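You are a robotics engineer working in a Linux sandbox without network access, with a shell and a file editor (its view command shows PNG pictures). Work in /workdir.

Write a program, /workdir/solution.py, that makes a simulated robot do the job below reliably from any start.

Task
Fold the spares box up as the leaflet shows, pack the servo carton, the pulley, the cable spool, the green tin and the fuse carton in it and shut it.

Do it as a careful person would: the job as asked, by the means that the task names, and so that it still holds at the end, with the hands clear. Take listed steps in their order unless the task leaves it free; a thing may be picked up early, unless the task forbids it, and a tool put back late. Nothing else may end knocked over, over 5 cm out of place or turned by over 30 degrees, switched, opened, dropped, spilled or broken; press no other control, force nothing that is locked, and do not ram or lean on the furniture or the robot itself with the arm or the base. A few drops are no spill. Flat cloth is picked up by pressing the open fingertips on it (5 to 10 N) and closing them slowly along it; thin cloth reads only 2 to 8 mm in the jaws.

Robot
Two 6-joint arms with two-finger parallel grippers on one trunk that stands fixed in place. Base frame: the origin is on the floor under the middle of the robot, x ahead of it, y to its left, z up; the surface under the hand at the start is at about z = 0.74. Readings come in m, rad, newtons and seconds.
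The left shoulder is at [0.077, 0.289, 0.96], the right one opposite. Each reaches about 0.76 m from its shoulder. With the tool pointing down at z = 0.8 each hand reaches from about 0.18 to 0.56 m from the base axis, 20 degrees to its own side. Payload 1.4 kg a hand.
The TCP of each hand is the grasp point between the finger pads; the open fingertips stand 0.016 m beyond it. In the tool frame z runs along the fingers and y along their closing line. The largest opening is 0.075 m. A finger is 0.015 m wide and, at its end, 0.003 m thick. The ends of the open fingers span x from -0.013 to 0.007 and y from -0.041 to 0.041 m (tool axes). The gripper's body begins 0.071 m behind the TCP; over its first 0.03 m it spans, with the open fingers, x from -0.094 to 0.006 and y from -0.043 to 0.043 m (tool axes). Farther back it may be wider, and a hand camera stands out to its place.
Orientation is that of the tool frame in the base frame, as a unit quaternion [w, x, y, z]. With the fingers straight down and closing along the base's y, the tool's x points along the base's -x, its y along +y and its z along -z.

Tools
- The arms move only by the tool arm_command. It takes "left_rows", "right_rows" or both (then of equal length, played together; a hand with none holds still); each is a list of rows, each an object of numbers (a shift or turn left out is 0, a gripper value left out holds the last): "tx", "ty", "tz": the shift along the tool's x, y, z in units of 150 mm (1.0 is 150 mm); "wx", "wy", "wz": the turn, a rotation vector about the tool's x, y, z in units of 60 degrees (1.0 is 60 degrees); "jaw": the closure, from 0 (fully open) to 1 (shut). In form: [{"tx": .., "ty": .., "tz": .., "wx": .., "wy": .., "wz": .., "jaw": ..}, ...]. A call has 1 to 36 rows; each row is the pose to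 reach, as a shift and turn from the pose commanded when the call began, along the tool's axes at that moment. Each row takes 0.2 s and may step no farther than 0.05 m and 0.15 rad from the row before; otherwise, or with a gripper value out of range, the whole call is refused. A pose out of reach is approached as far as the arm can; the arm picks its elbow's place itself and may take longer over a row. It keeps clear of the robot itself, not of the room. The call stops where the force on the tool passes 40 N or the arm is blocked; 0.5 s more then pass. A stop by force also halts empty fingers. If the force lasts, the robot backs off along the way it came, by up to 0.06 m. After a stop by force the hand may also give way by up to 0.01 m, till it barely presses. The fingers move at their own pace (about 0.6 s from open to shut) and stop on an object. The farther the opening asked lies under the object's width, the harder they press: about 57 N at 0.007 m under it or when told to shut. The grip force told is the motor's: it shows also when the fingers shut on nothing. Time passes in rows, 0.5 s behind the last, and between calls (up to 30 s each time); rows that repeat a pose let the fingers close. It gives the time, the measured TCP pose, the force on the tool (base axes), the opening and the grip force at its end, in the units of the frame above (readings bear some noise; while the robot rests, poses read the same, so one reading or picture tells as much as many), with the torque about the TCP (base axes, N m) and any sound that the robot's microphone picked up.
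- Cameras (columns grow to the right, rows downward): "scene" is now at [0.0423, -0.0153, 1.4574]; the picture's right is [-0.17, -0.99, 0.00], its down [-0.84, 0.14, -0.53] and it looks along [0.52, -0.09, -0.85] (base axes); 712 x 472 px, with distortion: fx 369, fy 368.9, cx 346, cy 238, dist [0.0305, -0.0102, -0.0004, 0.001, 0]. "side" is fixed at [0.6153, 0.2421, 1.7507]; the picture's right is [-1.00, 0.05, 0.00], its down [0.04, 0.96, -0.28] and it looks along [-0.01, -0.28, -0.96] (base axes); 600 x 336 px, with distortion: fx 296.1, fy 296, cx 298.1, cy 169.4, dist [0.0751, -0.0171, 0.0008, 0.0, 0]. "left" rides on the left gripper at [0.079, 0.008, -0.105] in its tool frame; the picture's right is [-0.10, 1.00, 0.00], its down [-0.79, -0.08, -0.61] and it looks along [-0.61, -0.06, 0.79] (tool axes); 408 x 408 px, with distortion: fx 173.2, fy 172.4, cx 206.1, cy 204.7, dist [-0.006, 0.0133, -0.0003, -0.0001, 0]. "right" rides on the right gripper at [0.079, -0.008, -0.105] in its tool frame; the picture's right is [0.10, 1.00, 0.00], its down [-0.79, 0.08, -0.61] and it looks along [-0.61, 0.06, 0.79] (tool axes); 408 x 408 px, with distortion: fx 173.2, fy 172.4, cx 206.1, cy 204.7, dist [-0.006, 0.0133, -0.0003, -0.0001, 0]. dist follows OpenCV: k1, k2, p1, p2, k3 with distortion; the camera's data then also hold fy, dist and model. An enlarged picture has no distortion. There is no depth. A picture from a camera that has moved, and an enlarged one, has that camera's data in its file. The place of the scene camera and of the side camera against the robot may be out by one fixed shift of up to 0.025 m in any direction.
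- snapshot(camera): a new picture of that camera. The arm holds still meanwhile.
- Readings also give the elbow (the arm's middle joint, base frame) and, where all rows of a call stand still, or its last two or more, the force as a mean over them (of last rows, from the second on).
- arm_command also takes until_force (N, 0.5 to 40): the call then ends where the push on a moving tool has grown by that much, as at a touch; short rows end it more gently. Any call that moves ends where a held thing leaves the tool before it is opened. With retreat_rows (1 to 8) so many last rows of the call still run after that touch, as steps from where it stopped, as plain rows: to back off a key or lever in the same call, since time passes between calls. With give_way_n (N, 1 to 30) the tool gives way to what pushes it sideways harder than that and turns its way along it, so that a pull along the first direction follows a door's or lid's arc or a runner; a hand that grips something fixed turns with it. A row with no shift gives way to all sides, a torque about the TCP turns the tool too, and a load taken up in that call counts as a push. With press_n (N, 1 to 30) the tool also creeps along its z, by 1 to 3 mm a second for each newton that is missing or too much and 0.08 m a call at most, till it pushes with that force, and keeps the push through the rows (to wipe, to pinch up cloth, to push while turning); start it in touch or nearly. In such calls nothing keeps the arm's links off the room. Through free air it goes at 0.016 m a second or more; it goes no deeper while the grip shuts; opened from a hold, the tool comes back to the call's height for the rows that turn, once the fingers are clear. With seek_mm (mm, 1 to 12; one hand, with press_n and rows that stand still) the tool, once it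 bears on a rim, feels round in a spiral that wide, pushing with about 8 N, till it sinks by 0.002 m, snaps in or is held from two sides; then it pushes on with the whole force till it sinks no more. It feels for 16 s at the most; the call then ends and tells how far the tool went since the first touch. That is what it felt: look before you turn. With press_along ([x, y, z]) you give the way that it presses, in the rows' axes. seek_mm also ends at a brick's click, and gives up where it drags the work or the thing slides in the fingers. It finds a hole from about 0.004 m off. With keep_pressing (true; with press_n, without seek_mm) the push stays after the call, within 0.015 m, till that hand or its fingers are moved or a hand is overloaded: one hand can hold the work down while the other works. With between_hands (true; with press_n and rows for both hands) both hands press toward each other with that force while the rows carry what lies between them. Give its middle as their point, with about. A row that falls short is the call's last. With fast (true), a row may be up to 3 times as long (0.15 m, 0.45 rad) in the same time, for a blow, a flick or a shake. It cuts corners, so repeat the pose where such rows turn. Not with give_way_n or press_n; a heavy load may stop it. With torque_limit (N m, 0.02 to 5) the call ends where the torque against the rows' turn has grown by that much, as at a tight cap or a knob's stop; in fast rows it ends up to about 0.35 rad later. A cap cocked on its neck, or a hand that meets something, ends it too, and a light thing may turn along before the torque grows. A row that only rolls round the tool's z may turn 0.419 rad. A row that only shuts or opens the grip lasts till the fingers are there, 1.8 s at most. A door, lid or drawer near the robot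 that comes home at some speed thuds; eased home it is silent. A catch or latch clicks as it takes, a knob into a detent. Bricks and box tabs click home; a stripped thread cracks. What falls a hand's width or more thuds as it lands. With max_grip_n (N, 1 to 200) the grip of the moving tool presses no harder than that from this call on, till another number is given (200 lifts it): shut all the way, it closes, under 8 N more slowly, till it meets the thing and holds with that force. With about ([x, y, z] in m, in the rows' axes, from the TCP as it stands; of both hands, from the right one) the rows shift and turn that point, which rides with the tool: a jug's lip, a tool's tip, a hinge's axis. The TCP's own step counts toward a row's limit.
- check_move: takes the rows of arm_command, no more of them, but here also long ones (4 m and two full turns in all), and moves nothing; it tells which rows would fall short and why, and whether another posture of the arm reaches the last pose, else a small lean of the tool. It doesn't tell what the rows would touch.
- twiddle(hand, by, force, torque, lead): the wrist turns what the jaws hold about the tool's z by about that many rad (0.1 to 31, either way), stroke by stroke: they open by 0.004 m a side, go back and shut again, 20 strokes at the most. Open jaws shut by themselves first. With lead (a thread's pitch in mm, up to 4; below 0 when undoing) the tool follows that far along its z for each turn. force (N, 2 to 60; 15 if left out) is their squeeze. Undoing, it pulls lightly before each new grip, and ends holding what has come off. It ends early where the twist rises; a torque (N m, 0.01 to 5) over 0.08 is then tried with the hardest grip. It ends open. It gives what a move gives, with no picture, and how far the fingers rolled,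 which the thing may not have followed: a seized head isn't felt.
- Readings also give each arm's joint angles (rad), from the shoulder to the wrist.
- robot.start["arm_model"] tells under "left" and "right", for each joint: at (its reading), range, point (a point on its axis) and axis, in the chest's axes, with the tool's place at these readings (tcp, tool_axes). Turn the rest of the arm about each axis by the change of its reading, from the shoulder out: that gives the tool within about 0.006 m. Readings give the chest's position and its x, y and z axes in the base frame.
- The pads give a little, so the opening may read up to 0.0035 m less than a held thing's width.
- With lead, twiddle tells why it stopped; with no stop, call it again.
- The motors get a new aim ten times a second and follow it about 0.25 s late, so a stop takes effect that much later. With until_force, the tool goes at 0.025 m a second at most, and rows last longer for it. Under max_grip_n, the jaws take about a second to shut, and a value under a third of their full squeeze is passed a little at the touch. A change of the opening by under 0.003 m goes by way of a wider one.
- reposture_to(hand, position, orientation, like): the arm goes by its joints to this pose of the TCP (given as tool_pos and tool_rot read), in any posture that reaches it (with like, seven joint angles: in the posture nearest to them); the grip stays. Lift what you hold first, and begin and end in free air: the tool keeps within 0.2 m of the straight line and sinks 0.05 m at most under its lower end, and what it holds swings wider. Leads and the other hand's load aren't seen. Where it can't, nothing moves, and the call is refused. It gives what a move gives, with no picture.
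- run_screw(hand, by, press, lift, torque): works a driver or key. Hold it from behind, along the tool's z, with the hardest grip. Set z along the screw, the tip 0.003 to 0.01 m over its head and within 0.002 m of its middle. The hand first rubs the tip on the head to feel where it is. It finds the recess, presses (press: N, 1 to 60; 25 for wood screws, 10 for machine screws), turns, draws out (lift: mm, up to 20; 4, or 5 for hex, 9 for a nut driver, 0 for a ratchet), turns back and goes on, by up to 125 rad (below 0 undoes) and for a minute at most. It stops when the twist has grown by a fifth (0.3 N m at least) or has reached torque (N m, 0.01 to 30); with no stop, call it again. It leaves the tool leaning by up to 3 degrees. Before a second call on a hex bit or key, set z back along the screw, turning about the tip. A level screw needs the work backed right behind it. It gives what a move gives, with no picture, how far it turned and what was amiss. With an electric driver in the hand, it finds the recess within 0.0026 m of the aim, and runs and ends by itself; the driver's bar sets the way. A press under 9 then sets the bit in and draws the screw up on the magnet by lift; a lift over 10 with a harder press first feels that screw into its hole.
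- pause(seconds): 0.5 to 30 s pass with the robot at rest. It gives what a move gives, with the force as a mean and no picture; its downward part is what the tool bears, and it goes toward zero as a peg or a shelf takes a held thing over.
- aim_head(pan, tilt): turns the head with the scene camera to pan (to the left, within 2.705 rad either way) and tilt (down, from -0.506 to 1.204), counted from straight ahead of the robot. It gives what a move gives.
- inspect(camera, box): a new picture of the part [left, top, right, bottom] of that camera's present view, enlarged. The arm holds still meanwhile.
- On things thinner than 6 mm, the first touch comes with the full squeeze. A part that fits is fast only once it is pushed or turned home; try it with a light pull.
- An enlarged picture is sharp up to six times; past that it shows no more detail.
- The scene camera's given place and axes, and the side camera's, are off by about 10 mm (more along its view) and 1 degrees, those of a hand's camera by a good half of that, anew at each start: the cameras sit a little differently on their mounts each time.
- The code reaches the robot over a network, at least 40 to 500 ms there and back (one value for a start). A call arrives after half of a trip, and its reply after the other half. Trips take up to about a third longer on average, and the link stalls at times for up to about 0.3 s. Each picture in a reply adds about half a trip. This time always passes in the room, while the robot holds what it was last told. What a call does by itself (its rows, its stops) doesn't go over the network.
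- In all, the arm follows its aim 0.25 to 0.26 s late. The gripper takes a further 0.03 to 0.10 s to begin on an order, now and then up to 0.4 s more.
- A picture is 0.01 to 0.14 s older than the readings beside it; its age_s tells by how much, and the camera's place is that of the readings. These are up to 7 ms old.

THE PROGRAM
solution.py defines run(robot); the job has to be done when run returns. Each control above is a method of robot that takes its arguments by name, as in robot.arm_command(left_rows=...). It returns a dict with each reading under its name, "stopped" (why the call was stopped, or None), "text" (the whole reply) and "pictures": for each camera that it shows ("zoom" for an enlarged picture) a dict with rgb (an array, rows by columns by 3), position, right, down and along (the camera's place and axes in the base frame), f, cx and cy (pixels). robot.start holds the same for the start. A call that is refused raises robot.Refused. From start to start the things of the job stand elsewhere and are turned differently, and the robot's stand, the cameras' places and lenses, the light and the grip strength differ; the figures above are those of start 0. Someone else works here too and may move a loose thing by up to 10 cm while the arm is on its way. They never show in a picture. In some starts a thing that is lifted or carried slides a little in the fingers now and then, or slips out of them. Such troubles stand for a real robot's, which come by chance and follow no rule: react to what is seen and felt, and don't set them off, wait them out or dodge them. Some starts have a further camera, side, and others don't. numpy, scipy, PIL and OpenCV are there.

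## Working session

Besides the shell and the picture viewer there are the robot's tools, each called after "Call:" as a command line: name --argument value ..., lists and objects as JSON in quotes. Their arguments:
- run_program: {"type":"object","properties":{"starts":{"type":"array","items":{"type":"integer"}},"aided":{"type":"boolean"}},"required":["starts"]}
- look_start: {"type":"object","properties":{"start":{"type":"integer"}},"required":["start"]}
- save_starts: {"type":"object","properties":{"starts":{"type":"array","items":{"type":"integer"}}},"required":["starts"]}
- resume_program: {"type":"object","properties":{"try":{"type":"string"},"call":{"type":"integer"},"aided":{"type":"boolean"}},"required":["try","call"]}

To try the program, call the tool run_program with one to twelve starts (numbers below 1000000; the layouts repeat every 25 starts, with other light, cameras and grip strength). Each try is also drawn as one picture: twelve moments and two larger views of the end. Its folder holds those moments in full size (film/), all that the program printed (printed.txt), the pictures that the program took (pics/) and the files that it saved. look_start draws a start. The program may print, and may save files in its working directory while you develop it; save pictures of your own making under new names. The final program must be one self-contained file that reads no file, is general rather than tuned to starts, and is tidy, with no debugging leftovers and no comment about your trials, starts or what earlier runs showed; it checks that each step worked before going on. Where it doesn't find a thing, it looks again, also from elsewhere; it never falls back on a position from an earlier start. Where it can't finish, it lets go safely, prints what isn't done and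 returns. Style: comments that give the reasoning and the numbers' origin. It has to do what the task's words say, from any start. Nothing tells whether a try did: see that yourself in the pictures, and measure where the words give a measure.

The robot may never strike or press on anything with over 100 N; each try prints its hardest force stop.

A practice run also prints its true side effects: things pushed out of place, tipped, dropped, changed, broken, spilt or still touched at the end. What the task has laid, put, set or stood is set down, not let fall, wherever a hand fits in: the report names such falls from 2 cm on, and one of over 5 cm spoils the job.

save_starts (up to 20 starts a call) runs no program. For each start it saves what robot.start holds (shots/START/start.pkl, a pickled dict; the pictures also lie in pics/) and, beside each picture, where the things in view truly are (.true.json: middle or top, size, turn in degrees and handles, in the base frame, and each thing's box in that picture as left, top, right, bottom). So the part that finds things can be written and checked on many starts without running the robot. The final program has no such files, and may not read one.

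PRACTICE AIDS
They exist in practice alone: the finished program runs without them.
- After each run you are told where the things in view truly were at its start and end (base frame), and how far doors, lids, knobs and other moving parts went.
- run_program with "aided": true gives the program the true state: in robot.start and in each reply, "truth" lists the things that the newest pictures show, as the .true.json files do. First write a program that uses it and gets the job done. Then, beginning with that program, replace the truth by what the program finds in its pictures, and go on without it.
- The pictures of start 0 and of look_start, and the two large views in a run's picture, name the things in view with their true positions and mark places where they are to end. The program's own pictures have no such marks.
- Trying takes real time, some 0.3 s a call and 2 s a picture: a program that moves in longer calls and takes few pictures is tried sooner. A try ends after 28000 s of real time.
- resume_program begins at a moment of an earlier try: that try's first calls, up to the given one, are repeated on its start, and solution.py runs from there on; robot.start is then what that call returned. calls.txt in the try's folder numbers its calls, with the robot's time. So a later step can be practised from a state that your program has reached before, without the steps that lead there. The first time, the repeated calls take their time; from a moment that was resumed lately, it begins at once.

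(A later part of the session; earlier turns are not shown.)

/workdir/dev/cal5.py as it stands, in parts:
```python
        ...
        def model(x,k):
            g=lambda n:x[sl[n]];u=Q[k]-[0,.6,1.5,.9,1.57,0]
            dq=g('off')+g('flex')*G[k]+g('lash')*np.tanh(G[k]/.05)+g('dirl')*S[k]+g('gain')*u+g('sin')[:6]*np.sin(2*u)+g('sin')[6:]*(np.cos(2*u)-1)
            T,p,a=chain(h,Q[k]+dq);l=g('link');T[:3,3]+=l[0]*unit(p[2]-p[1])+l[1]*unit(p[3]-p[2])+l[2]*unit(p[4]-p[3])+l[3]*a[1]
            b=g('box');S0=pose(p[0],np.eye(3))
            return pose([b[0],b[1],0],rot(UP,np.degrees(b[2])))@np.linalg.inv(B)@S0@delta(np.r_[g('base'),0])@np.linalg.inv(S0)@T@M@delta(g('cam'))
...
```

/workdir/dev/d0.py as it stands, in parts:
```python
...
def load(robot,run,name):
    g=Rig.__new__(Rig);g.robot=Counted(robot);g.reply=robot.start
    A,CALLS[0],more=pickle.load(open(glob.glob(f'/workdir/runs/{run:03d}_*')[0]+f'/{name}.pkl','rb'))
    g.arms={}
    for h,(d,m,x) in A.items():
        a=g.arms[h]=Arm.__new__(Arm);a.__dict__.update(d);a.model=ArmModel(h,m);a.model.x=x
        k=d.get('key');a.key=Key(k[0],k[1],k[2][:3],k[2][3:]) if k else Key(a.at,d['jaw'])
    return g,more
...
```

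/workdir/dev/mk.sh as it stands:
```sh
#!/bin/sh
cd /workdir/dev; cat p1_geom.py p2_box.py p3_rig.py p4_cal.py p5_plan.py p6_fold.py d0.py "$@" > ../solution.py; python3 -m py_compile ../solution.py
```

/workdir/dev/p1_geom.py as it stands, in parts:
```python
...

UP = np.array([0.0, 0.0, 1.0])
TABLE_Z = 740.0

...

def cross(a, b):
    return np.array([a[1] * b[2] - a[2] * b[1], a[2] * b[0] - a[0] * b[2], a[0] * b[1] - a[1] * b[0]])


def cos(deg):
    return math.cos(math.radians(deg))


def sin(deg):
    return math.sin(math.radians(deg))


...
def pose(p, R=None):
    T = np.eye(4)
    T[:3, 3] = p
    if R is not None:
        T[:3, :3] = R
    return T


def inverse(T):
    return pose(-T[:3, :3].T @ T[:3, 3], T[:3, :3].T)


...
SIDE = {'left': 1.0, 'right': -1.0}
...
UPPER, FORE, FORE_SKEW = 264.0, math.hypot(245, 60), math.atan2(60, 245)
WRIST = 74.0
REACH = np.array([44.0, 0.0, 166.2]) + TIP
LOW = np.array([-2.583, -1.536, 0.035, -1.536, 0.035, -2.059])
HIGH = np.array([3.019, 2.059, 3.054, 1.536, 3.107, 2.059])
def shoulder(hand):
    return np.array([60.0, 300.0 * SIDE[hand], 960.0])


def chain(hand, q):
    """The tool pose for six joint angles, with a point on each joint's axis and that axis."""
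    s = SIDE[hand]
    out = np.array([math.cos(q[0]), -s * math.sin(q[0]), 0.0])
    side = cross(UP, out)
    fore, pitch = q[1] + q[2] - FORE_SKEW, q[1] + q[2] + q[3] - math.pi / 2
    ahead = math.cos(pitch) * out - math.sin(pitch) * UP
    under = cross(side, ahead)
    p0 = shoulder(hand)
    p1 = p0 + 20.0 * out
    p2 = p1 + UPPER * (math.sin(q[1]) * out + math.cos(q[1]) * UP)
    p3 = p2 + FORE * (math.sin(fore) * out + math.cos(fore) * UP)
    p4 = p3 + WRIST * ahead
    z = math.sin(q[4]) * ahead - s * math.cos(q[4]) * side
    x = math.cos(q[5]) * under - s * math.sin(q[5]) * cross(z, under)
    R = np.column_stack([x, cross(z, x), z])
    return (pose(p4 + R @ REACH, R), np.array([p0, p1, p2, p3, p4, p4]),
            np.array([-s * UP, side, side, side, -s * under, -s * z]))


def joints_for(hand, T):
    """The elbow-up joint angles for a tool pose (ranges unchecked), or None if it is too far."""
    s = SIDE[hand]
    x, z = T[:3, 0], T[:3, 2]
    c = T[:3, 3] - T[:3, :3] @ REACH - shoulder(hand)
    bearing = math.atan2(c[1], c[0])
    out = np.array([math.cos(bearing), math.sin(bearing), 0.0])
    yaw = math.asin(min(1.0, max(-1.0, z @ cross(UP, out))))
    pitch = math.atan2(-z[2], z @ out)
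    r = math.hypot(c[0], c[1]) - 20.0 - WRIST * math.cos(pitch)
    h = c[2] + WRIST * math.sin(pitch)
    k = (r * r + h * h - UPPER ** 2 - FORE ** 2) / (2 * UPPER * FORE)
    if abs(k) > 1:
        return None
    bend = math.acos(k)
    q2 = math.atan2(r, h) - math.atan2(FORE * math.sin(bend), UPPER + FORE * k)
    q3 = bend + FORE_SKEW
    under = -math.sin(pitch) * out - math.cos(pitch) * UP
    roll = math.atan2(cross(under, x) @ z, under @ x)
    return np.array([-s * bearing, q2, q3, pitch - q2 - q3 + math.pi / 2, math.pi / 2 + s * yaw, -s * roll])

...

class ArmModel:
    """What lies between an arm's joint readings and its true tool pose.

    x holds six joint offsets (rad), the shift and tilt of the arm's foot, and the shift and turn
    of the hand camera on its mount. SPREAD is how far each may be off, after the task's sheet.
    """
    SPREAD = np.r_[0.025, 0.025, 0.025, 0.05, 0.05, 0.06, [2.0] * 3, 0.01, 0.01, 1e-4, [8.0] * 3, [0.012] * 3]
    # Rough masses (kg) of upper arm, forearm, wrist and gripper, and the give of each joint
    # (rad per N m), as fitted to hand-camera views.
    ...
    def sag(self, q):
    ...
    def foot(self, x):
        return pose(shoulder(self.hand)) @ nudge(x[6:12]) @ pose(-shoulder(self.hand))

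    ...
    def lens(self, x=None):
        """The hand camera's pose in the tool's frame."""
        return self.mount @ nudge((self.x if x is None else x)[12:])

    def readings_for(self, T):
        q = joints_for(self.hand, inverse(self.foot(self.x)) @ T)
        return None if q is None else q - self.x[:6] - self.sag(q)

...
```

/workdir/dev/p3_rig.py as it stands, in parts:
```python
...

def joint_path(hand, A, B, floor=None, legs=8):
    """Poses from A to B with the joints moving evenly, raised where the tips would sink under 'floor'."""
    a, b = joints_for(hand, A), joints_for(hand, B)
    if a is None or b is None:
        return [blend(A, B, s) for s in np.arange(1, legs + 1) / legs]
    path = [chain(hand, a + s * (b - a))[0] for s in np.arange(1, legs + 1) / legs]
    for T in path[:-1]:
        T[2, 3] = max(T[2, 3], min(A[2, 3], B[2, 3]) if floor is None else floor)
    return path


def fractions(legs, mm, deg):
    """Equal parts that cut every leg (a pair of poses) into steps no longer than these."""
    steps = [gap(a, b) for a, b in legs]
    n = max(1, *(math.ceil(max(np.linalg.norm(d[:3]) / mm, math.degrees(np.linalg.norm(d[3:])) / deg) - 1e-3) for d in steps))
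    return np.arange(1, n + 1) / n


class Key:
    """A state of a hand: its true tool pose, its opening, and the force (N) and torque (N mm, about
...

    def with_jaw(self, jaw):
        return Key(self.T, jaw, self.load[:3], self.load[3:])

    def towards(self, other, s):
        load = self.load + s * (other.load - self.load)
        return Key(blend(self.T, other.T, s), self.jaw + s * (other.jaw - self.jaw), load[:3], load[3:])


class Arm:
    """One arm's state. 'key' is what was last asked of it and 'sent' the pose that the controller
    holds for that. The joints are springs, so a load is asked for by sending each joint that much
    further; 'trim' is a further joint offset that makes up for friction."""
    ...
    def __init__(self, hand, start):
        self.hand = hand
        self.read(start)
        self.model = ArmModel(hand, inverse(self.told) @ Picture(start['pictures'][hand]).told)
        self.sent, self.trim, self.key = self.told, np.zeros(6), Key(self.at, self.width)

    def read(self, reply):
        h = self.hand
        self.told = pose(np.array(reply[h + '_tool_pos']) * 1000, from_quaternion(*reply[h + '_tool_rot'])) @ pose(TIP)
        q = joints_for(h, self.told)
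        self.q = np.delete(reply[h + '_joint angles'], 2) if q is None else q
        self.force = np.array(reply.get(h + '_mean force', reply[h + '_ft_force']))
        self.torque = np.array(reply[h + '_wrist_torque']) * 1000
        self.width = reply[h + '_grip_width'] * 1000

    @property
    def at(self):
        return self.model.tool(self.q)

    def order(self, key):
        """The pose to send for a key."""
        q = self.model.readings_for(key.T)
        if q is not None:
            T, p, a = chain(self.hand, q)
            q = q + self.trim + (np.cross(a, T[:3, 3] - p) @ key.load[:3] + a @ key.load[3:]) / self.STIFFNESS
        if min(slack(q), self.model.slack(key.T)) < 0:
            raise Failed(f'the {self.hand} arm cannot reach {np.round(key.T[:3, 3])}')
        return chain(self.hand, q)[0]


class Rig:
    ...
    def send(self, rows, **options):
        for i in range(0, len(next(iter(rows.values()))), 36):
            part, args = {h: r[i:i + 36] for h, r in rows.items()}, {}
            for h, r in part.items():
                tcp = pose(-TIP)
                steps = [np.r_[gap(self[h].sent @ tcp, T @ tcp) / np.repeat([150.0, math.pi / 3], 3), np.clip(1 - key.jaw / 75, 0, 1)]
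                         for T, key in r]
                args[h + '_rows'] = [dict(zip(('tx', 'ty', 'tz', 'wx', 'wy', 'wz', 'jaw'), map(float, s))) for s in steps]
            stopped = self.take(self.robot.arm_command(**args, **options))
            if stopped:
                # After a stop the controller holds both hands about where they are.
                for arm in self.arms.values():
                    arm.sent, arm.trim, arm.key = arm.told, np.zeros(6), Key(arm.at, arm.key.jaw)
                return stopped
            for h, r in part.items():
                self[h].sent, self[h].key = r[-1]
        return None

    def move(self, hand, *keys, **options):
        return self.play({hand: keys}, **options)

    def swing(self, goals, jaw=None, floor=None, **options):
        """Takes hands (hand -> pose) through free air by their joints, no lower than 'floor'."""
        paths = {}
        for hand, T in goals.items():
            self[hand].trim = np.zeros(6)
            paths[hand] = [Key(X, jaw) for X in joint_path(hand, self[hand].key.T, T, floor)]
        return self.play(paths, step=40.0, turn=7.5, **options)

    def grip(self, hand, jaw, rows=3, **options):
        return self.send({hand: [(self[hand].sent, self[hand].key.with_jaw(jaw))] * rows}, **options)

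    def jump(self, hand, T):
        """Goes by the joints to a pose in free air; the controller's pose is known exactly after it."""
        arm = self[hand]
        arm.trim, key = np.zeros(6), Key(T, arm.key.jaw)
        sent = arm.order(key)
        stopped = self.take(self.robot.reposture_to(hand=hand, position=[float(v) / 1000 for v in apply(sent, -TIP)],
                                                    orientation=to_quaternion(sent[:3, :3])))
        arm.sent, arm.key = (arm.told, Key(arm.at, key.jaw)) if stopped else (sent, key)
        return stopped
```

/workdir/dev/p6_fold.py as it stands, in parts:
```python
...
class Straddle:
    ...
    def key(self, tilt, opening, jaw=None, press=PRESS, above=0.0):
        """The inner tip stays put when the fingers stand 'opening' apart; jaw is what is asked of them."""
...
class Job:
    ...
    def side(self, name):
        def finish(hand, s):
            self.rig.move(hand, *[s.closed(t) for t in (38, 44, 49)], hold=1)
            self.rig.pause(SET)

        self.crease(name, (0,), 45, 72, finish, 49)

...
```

View /workdir/dev/a.png

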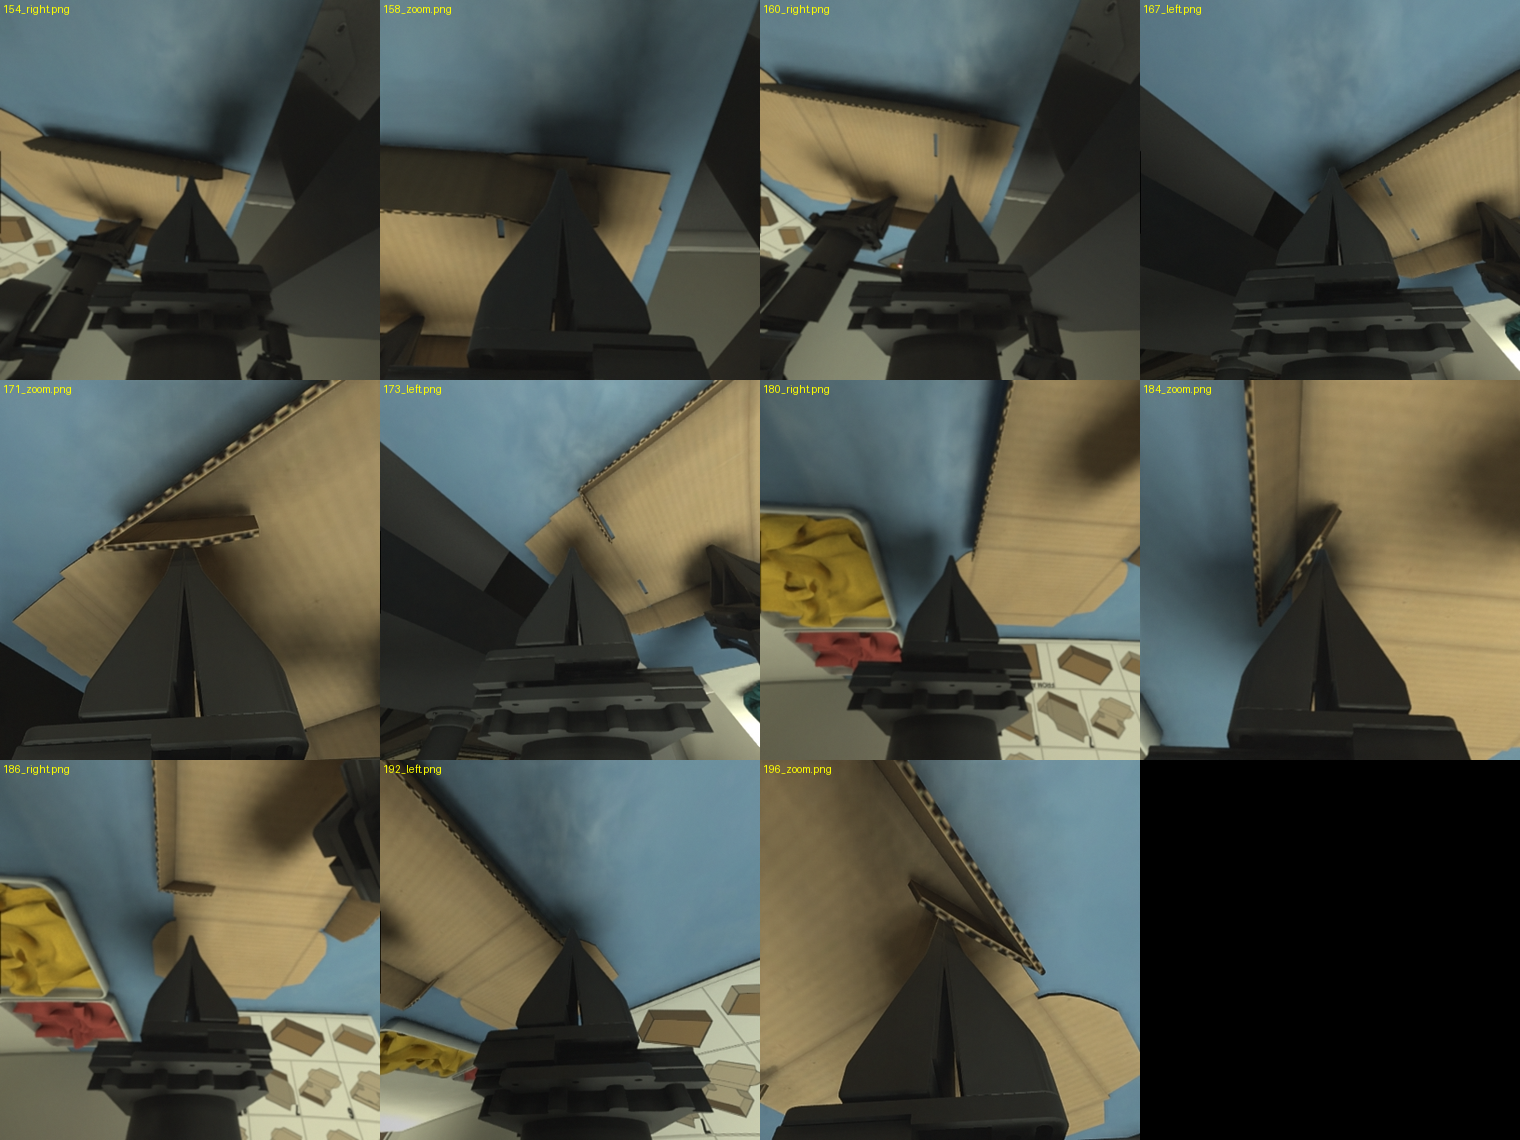

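```bash
cd /workdir; cat dev/t6.py; python3 dev/t6.py 0 3 5 9 10 16 18 20; python3 - <<'E'
import json,glob
for s in range(25):
    f=glob.glob(f'/workdir/shots/{s}/pics/*scene.true.json')[0]
    T=json.load(open(f)); T=T if isinstance(T,list) else T.get('things',T)
    d={t['name']:t for t in T}
    b=d.get('spares box')
    print(s,[round(v*1000) for v in b['centre'][:2]],round(b['yaw']),' '.join(f"{n.split()[0]}({t['centre'][0]*1000:.0f},{t['centre'][1]*1000:.0f})" for n,t in d.items() if not n.startswith('spares')), 'side' if glob.glob(f'/workdir/shots/{s}/pics/*side.png') else '')
E
```

```text
for f in('p1_geom','p2_box'):exec(open('/workdir/dev/'+f+'.py').read())
import pickle,json,glob,sys
ims=[]
for s in map(int,sys.argv[1:]):
    d=pickle.load(open(f'/workdir/shots/{s}/start.pkl','rb'))
    S=3.;X,Y=np.meshgrid(1050-np.arange(360)*S,600-np.arange(400)*S,indexing='ij');Pn=np.stack([X,Y,X*0+740],-1);out=np.zeros((360,400,3),'u1')
    for c in('side','scene'):
        if c not in d['pictures']:continue
        p=Picture(d['pictures'][c]);uv=p.pixels(apply(inverse(p.told),Pn)).astype('f4')
        im=cv2.remap(p.rgb,uv[...,0],uv[...,1],cv2.INTER_LINEAR);f=im.astype(int)
        good=(np.abs(f[...,0]-f[...,2])>.12*(f[...,0]+f[...,2]))|(out.sum(2)==0);out[good]=im[good]
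    px=lambda x,y:(int((600-y)/S),int((1050-x)/S))
    for v in range(0,1001,200):cv2.line(out,px(v,600),px(v,-600),(255,255,255),1) if v in(0,) else cv2.line(out,px(v,10),px(v,-10),(255,255,255),1)
    for h in SIDE:cv2.circle(out,px(*shoulder(h)[:2]),4,(255,0,0),-1)
    cv2.circle(out,px(350,0),3,(0,255,0),-1)
    cv2.putText(out,str(s),(5,20),0,.7,(255,255,0),2);ims.append(out)
while len(ims)%4:ims.append(ims[0]*0)
cv2.imwrite('/workdir/dev/a.png',np.vstack([np.hstack(ims[i:i+4]) for i in range(0,len(ims),4)])[...,::-1])
0 [393, -165] -156 servo(750,-21) pulley(650,-10) cable(758,79) green(658,110) fuse(754,172) side
1 [280, -199] -141 servo(673,9) pulley(588,-44) cable(617,92) green(519,54) fuse(555,162) side
2 [268, -213] -135 servo(491,28) pulley(574,85) cable(550,-53) green(646,-11) fuse(614,-121) side
3 [294, -179] -133 servo(720,9) pulley(653,-65) cable(644,74) green(560,11) fuse(566,125) side
4 [392, -246] -158 servo(558,85) pulley(650,125) cable(601,-5) green(703,17) fuse(651,-84) side
5 [416, -196] -57 servo(474,145) pulley(449,242) cable(570,173) green(564,278) fuse(656,210) side
6 [256, -249] -142 servo(597,-156) pulley(537,-76) cable(676,-93) green(630,1) fuse(741,-26) side
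7 [327, -118] -152 servo(690,172) pulley(764,105) cable(625,96) green(688,12) fuse(574,18) side
8 [357, -248] -160 servo(697,88) pulley(695,-12) cable(597,87) green(575,-15) fuse(504,75) side
9 [461, -186] -117 servo(340,213) pulley(374,306) cable(434,181) green(489,270) fuse(526,162) side
10 [410, -93] -123 servo(743,225) pulley(769,128) cable(647,197) green(654,92) fuse(562,159) side
11 [272, -186] -134 servo(736,-20) pulley(672,-97) cable(657,42) green(576,-25) fuse(576,89) side
12 [428, -210] -105 servo(540,164) pulley(455,113) cable(486,248) green(387,212) fuse(426,320) side
13 [272, -216] -134 servo(666,81) pulley(620,-9) cable(575,123) green(511,40) fuse(486,152) side
14 [351, -124] -125 servo(572,196) pulley(495,132) cable(506,271) green(414,220) fuse(436,332) side
15 [348, -170] -119 servo(376,248) pulley(460,303) cable(433,166) green(530,206) fuse(496,97) side
16 [343, 111] -84 servo(406,399) pulley(334,469) cable(473,474) green(412,559) fuse(526,551) side
17 [297, 107] -83 servo(537,485) pulley(516,387) cable(438,502) green(398,406) fuse(345,507) side
18 [395, -195] -89 servo(520,86) pulley(423,112) cable(543,183) green(448,229) fuse(553,276) side
19 [320, -228] -123 servo(458,-8) pulley(501,82) cable(549,-49) green(612,35) fuse(638,-76) side
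20 [328, -139] -125 servo(602,-25) pulley(546,58) cable(683,33) green(643,130) fuse(752,96) side
21 [270, -206] -168 servo(623,125) pulley(695,56) cable(555,51) green(616,-35) fuse(502,-26) side
22 [397, -171] -51 servo(365,161) pulley(338,257) cable(460,191) green(451,296) fuse(545,231) side
23 [245, -237] -137 servo(552,-17) pulley(467,36) cable(602,69) green(526,141) fuse(639,155) side
24 [363, -142] -175 servo(674,40) pulley(582,1) cable(632,131) green(530,109) fuse(582,210) side
```

View /workdir/dev/a.png

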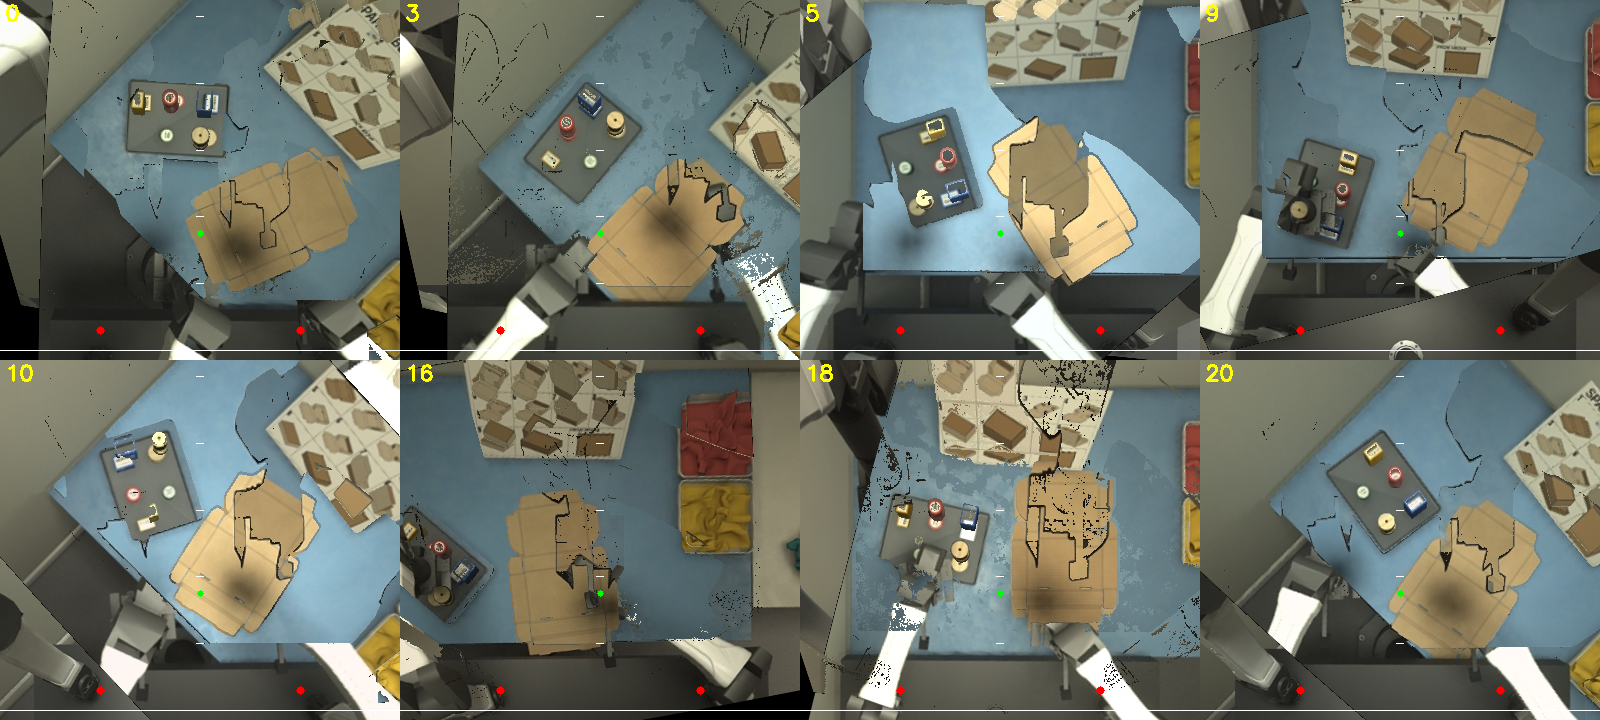

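```bash
cd /workdir/dev; mkdir -p old; cp p*.py old/
python3 - <<'E'
s=open('p1_geom.py').read()
s=s.replace('''UP = np.array([0.0, 0.0, 1.0])
''','''X, Y, UP = np.eye(3)
''') if False else s.replace('''UP = np.array([0.0, 0.0, 1.0])
''','''EX, EY, UP = np.eye(3)
''')
s=s.replace('''def cross(a, b):
    return np.array([a[1] * b[2] - a[2] * b[1], a[2] * b[0] - a[0] * b[2], a[0] * b[1] - a[1] * b[0]])
''','''def cross(a, b):
    a, b = np.asarray(a), np.asarray(b)
    return a[..., [1, 2, 0]] * b[..., [2, 0, 1]] - a[..., [2, 0, 1]] * b[..., [1, 2, 0]]
''')
a=s.index('def chain(hand, q):');b=s.index('class ArmModel:')
s=s[:a]+'''def chain(hand, q):
    """The tool pose for six joint angles, with a point on each joint's axis and that axis.

    Like the two functions after it, this takes one posture or a whole array of them.
    """
    s = SIDE[hand]
    q1, q2, q3, q4, q5, q6 = np.moveaxis(q, -1, 0)[..., None]
    out = np.cos(q1) * EX - s * np.sin(q1) * EY
    side = cross(UP, out)
    fore, pitch = q2 + q3 - FORE_SKEW, q2 + q3 + q4 - math.pi / 2
    ahead = np.cos(pitch) * out - np.sin(pitch) * UP
    under = cross(side, ahead)
    p0 = shoulder(hand) + 0 * out
    p1 = p0 + 20.0 * out
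    p2 = p1 + UPPER * (np.sin(q2) * out + np.cos(q2) * UP)
    p3 = p2 + FORE * (np.sin(fore) * out + np.cos(fore) * UP)
    p4 = p3 + WRIST * ahead
    z = np.sin(q5) * ahead - s * np.cos(q5) * side
    x = np.cos(q6) * under - s * np.sin(q6) * cross(z, under)
    T = np.zeros(out.shape[:-1] + (4, 4))
    T[..., :3, :] = np.stack([x, cross(z, x), z, p4 + REACH[0] * x + REACH[2] * z], -1)
    T[..., 3, 3] = 1
    return T, np.stack([p0, p1, p2, p3, p4, p4], -2), np.stack([0 * out - s * UP, side, side, side, -s * under, -s * z], -2)


def joints_for(hand, T):
    """The elbow-up joint angles for a tool pose, ranges unchecked; too far off, the elbow is straight."""
    s = SIDE[hand]
    x, z = T[..., :3, 0], T[..., :3, 2]
    c = T[..., :3, 3] - REACH[0] * x - REACH[2] * z - shoulder(hand)
    bearing = np.arctan2(c[..., 1], c[..., 0])
    out = np.cos(bearing)[..., None] * EX + np.sin(bearing)[..., None] * EY
    yaw = np.arcsin(np.clip((z * cross(UP, out)).sum(-1), -1, 1))
    pitch = np.arctan2(-z[..., 2], (z * out).sum(-1))
    r = np.hypot(c[..., 0], c[..., 1]) - 20.0 - WRIST * np.cos(pitch)
    h = c[..., 2] + WRIST * np.sin(pitch)
    bend = np.arccos(np.clip((r * r + h * h - UPPER ** 2 - FORE ** 2) / (2 * UPPER * FORE), -1, 1))
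    q2 = np.arctan2(r, h) - np.arctan2(FORE * np.sin(bend), UPPER + FORE * np.cos(bend))
    q3 = bend + FORE_SKEW
    under = -np.sin(pitch)[..., None] * out - np.cos(pitch)[..., None] * UP
    roll = np.arctan2((cross(under, x) * z).sum(-1), (under * x).sum(-1))
    return np.stack([-s * bearing, q2, q3, pitch - q2 - q3 + math.pi / 2, math.pi / 2 + s * yaw, -s * roll], -1)


def slack(q):
    """How far (rad) the nearest joint is from its end; a nearly straight elbow counts as an end."""
    return np.minimum(np.minimum(q - LOW, HIGH - q).min(-1), q[..., 2] - FORE_SKEW - 0.15)


'''+s[b:]
a=s.index('    def readings_for(self, T):')
s=s[:a]+'''    def joints_for(self, T):
        return joints_for(self.hand, inverse(self.foot(self.x)) @ T)

    def readings_for(self, T):
        q = self.joints_for(T)
        return q - self.x[:6] - self.sag(q)

    def slack(self, q):
        """The slack of both the true joints and their readings, since each has to stay in range."""
        return np.minimum(slack(q), slack(q - self.x[:6]))
'''
open('p1_geom.py','w').write(s)

s=open('p3_rig.py').read()
a=s.index('def joint_path(');b=s.index('def fractions(')
s=s[:a]+s[b:]
s=s.replace('''    def with_jaw(self, jaw):
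        return Key(self.T, jaw, self.load[:3], self.load[3:])
''','''    def with_jaw(self, jaw):
        return Key(self.T, jaw, self.load[:3], self.load[3:])

    def within(self, frame):
        """This key, given in a frame, in the base frame."""
        return Key(frame @ self.T, self.jaw, frame[:3, :3] @ self.load[:3], frame[:3, :3] @ self.load[3:])

    def raised(self, mm):
        """The same pose higher up, and without its load."""
        return Key(pose(UP * mm) @ self.T, self.jaw)
''')
s=s.replace('''        q = joints_for(h, self.told)
        self.q = np.delete(reply[h + '_joint angles'], 2) if q is None else q
''','''        # The pose is given with more digits than the joint angles are.
        self.q = joints_for(h, self.told)
''')
s=s.replace('''        self.sent, self.trim, self.key = self.told, np.zeros(6), Key(self.at, self.width)
''','''        self.sent, self.trim, self.key = self.told, np.zeros(6), Key(self.at, self.width)
        self.adrift = False
''')
s=s.replace('''    def order(self, key):
        """The pose to send for a key."""
        q = self.model.readings_for(key.T)
        if q is not None:
            T, p, a = chain(self.hand, q)
            q = q + self.trim + (np.cross(a, T[:3, 3] - p) @ key.load[:3] + a @ key.load[3:]) / self.STIFFNESS
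        if min(slack(q), self.model.slack(key.T)) < 0:
''','''    @property
    def camera(self):
        return self.at @ self.model.lens()

    @property
    def lag(self):
        return float(np.linalg.norm((self.key.T - self.at)[:3, 3]))

    def order(self, key):
        """The pose to send for a key."""
        q = self.model.readings_for(key.T)
        T, p, a = chain(self.hand, q)
        q = q + self.trim + (cross(a, T[:3, 3] - p) @ key.load[:3] + a @ key.load[3:]) / self.STIFFNESS
        if min(slack(q), slack(self.model.joints_for(key.T))) < -0.03:
''')
s=s.replace('''            if stopped:
                # After a stop the controller holds both hands about where they are.
                for arm in self.arms.values():
                    arm.sent, arm.trim, arm.key = arm.told, np.zeros(6), Key(arm.at, arm.key.jaw)
''','''            if stopped:
                # After a stop the controller holds both hands about where they are.
                for arm in self.arms.values():
                    arm.sent, arm.trim, arm.key = arm.told, np.zeros(6), Key(arm.at, arm.key.jaw)
                    arm.adrift = True
''')
a=s.index('    def swing(');b=s.index('    def grip(')
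s=s[:a]+'''    def settle(self, hand, within=1.5):
        """Makes up for the joints' friction, which leaves a free hand up to 10 mm short of its key."""
        arm = self[hand]
        for _ in range(3):
            if arm.lag < within:
                break
            arm.trim += np.clip(arm.model.readings_for(arm.key.T) - arm.q, -0.04, 0.04)
            self.move(hand, arm.key, hold=1)

'''+s[b:]
s=s.replace('''        arm.sent, arm.key = (arm.told, Key(arm.at, key.jaw)) if stopped else (sent, key)
''','''        arm.sent, arm.key = (arm.told, Key(arm.at, key.jaw)) if stopped else (sent, key)
        arm.adrift = bool(stopped)
''')
open('p3_rig.py','w').write(s)
E
grep -rh -i -E "short|reach|meet|keeps clear" /workdir/runs/*/log.txt | cut -c1-260 | sort | uniq | head; cat /workdir/runs/025_start16/calls.txt | tail -3 | cut -c1-300; python3 - <<'E'
import pickle
d=pickle.load(open('/workdir/shots/0/start.pkl','rb'));print(d.keys());print(d['text'][:1500])
E
```

```text
   !! 21 right hand out of reach, approached as far as the arm can: row 24 (row 24: the arm would meet the robot's body; short by 0.005 m and 0.017 rad)
   !! 30 right hand out of reach, approached as far as the arm can: row 5 (row 5: the arm would meet the other arm; short by 0.008 m and 0.035 rad)
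   !! 9 left hand out of reach, approached as far as the arm can: row 12 (row 12: the arm would meet the robot's body; short by 0.007 m and 0.052 rad)
159 344.9 s arm_command
160 357.5 s pause
161 357.6 s inspect
dict_keys(['stopped', 'text', 'time_s', 'left_tool_pos', 'left_tool_rot', 'left_ft_force', 'left_wrist_torque', 'left_grip_width', 'left_grip_force', 'left_joint angles', 'left_elbow', 'right_tool_pos', 'right_tool_rot', 'right_ft_force', 'right_wrist_torque', 'right_grip_width', 'right_grip_force', 'right_joint angles', 'right_elbow', 'chest position', 'chest axes', 'head pan, tilt', 'pictures', 'arm_model'])
time_s: 0.0
left_tool_pos: [0.3141, 0.1113, 0.9885]
left_tool_rot: [-0.002, 0.002, 1.0, -0.001]
left_ft_force: [0.0, 0.2, 0.5]
left_wrist_torque: [-0.02, 0.0, -0.03]
left_grip_width: 0.0749
left_grip_force: 0.1
left_joint angles: [0.562, 0.314, 0.0, 1.428, 1.401, 1.567, 0.56]
left_elbow: [0.1481, 0.2472, 1.2097]
right_tool_pos: [0.3118, -0.1174, 0.952]
right_tool_rot: [-0.001, -0.001, 1.0, 0.003]
right_ft_force: [0.0, -0.1, -0.1]
right_wrist_torque: [-0.01, -0.01, 0.02]
right_grip_width: 0.0751
right_grip_force: 0.1
right_joint angles: [0.552, 0.293, 0.0, 1.6, 1.248, 1.566, 0.55]
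right_elbow: [0.1421, -0.2507, 1.2128]
chest position: [-0.0001, -0.0, 0.96]
chest axes: [[1.0, -0.0002, 0.0], [0.0002, 1.0, 0.0], [0.0, 0.0, 1.0]]
head pan, tilt: [-0.171, 1.018]
```

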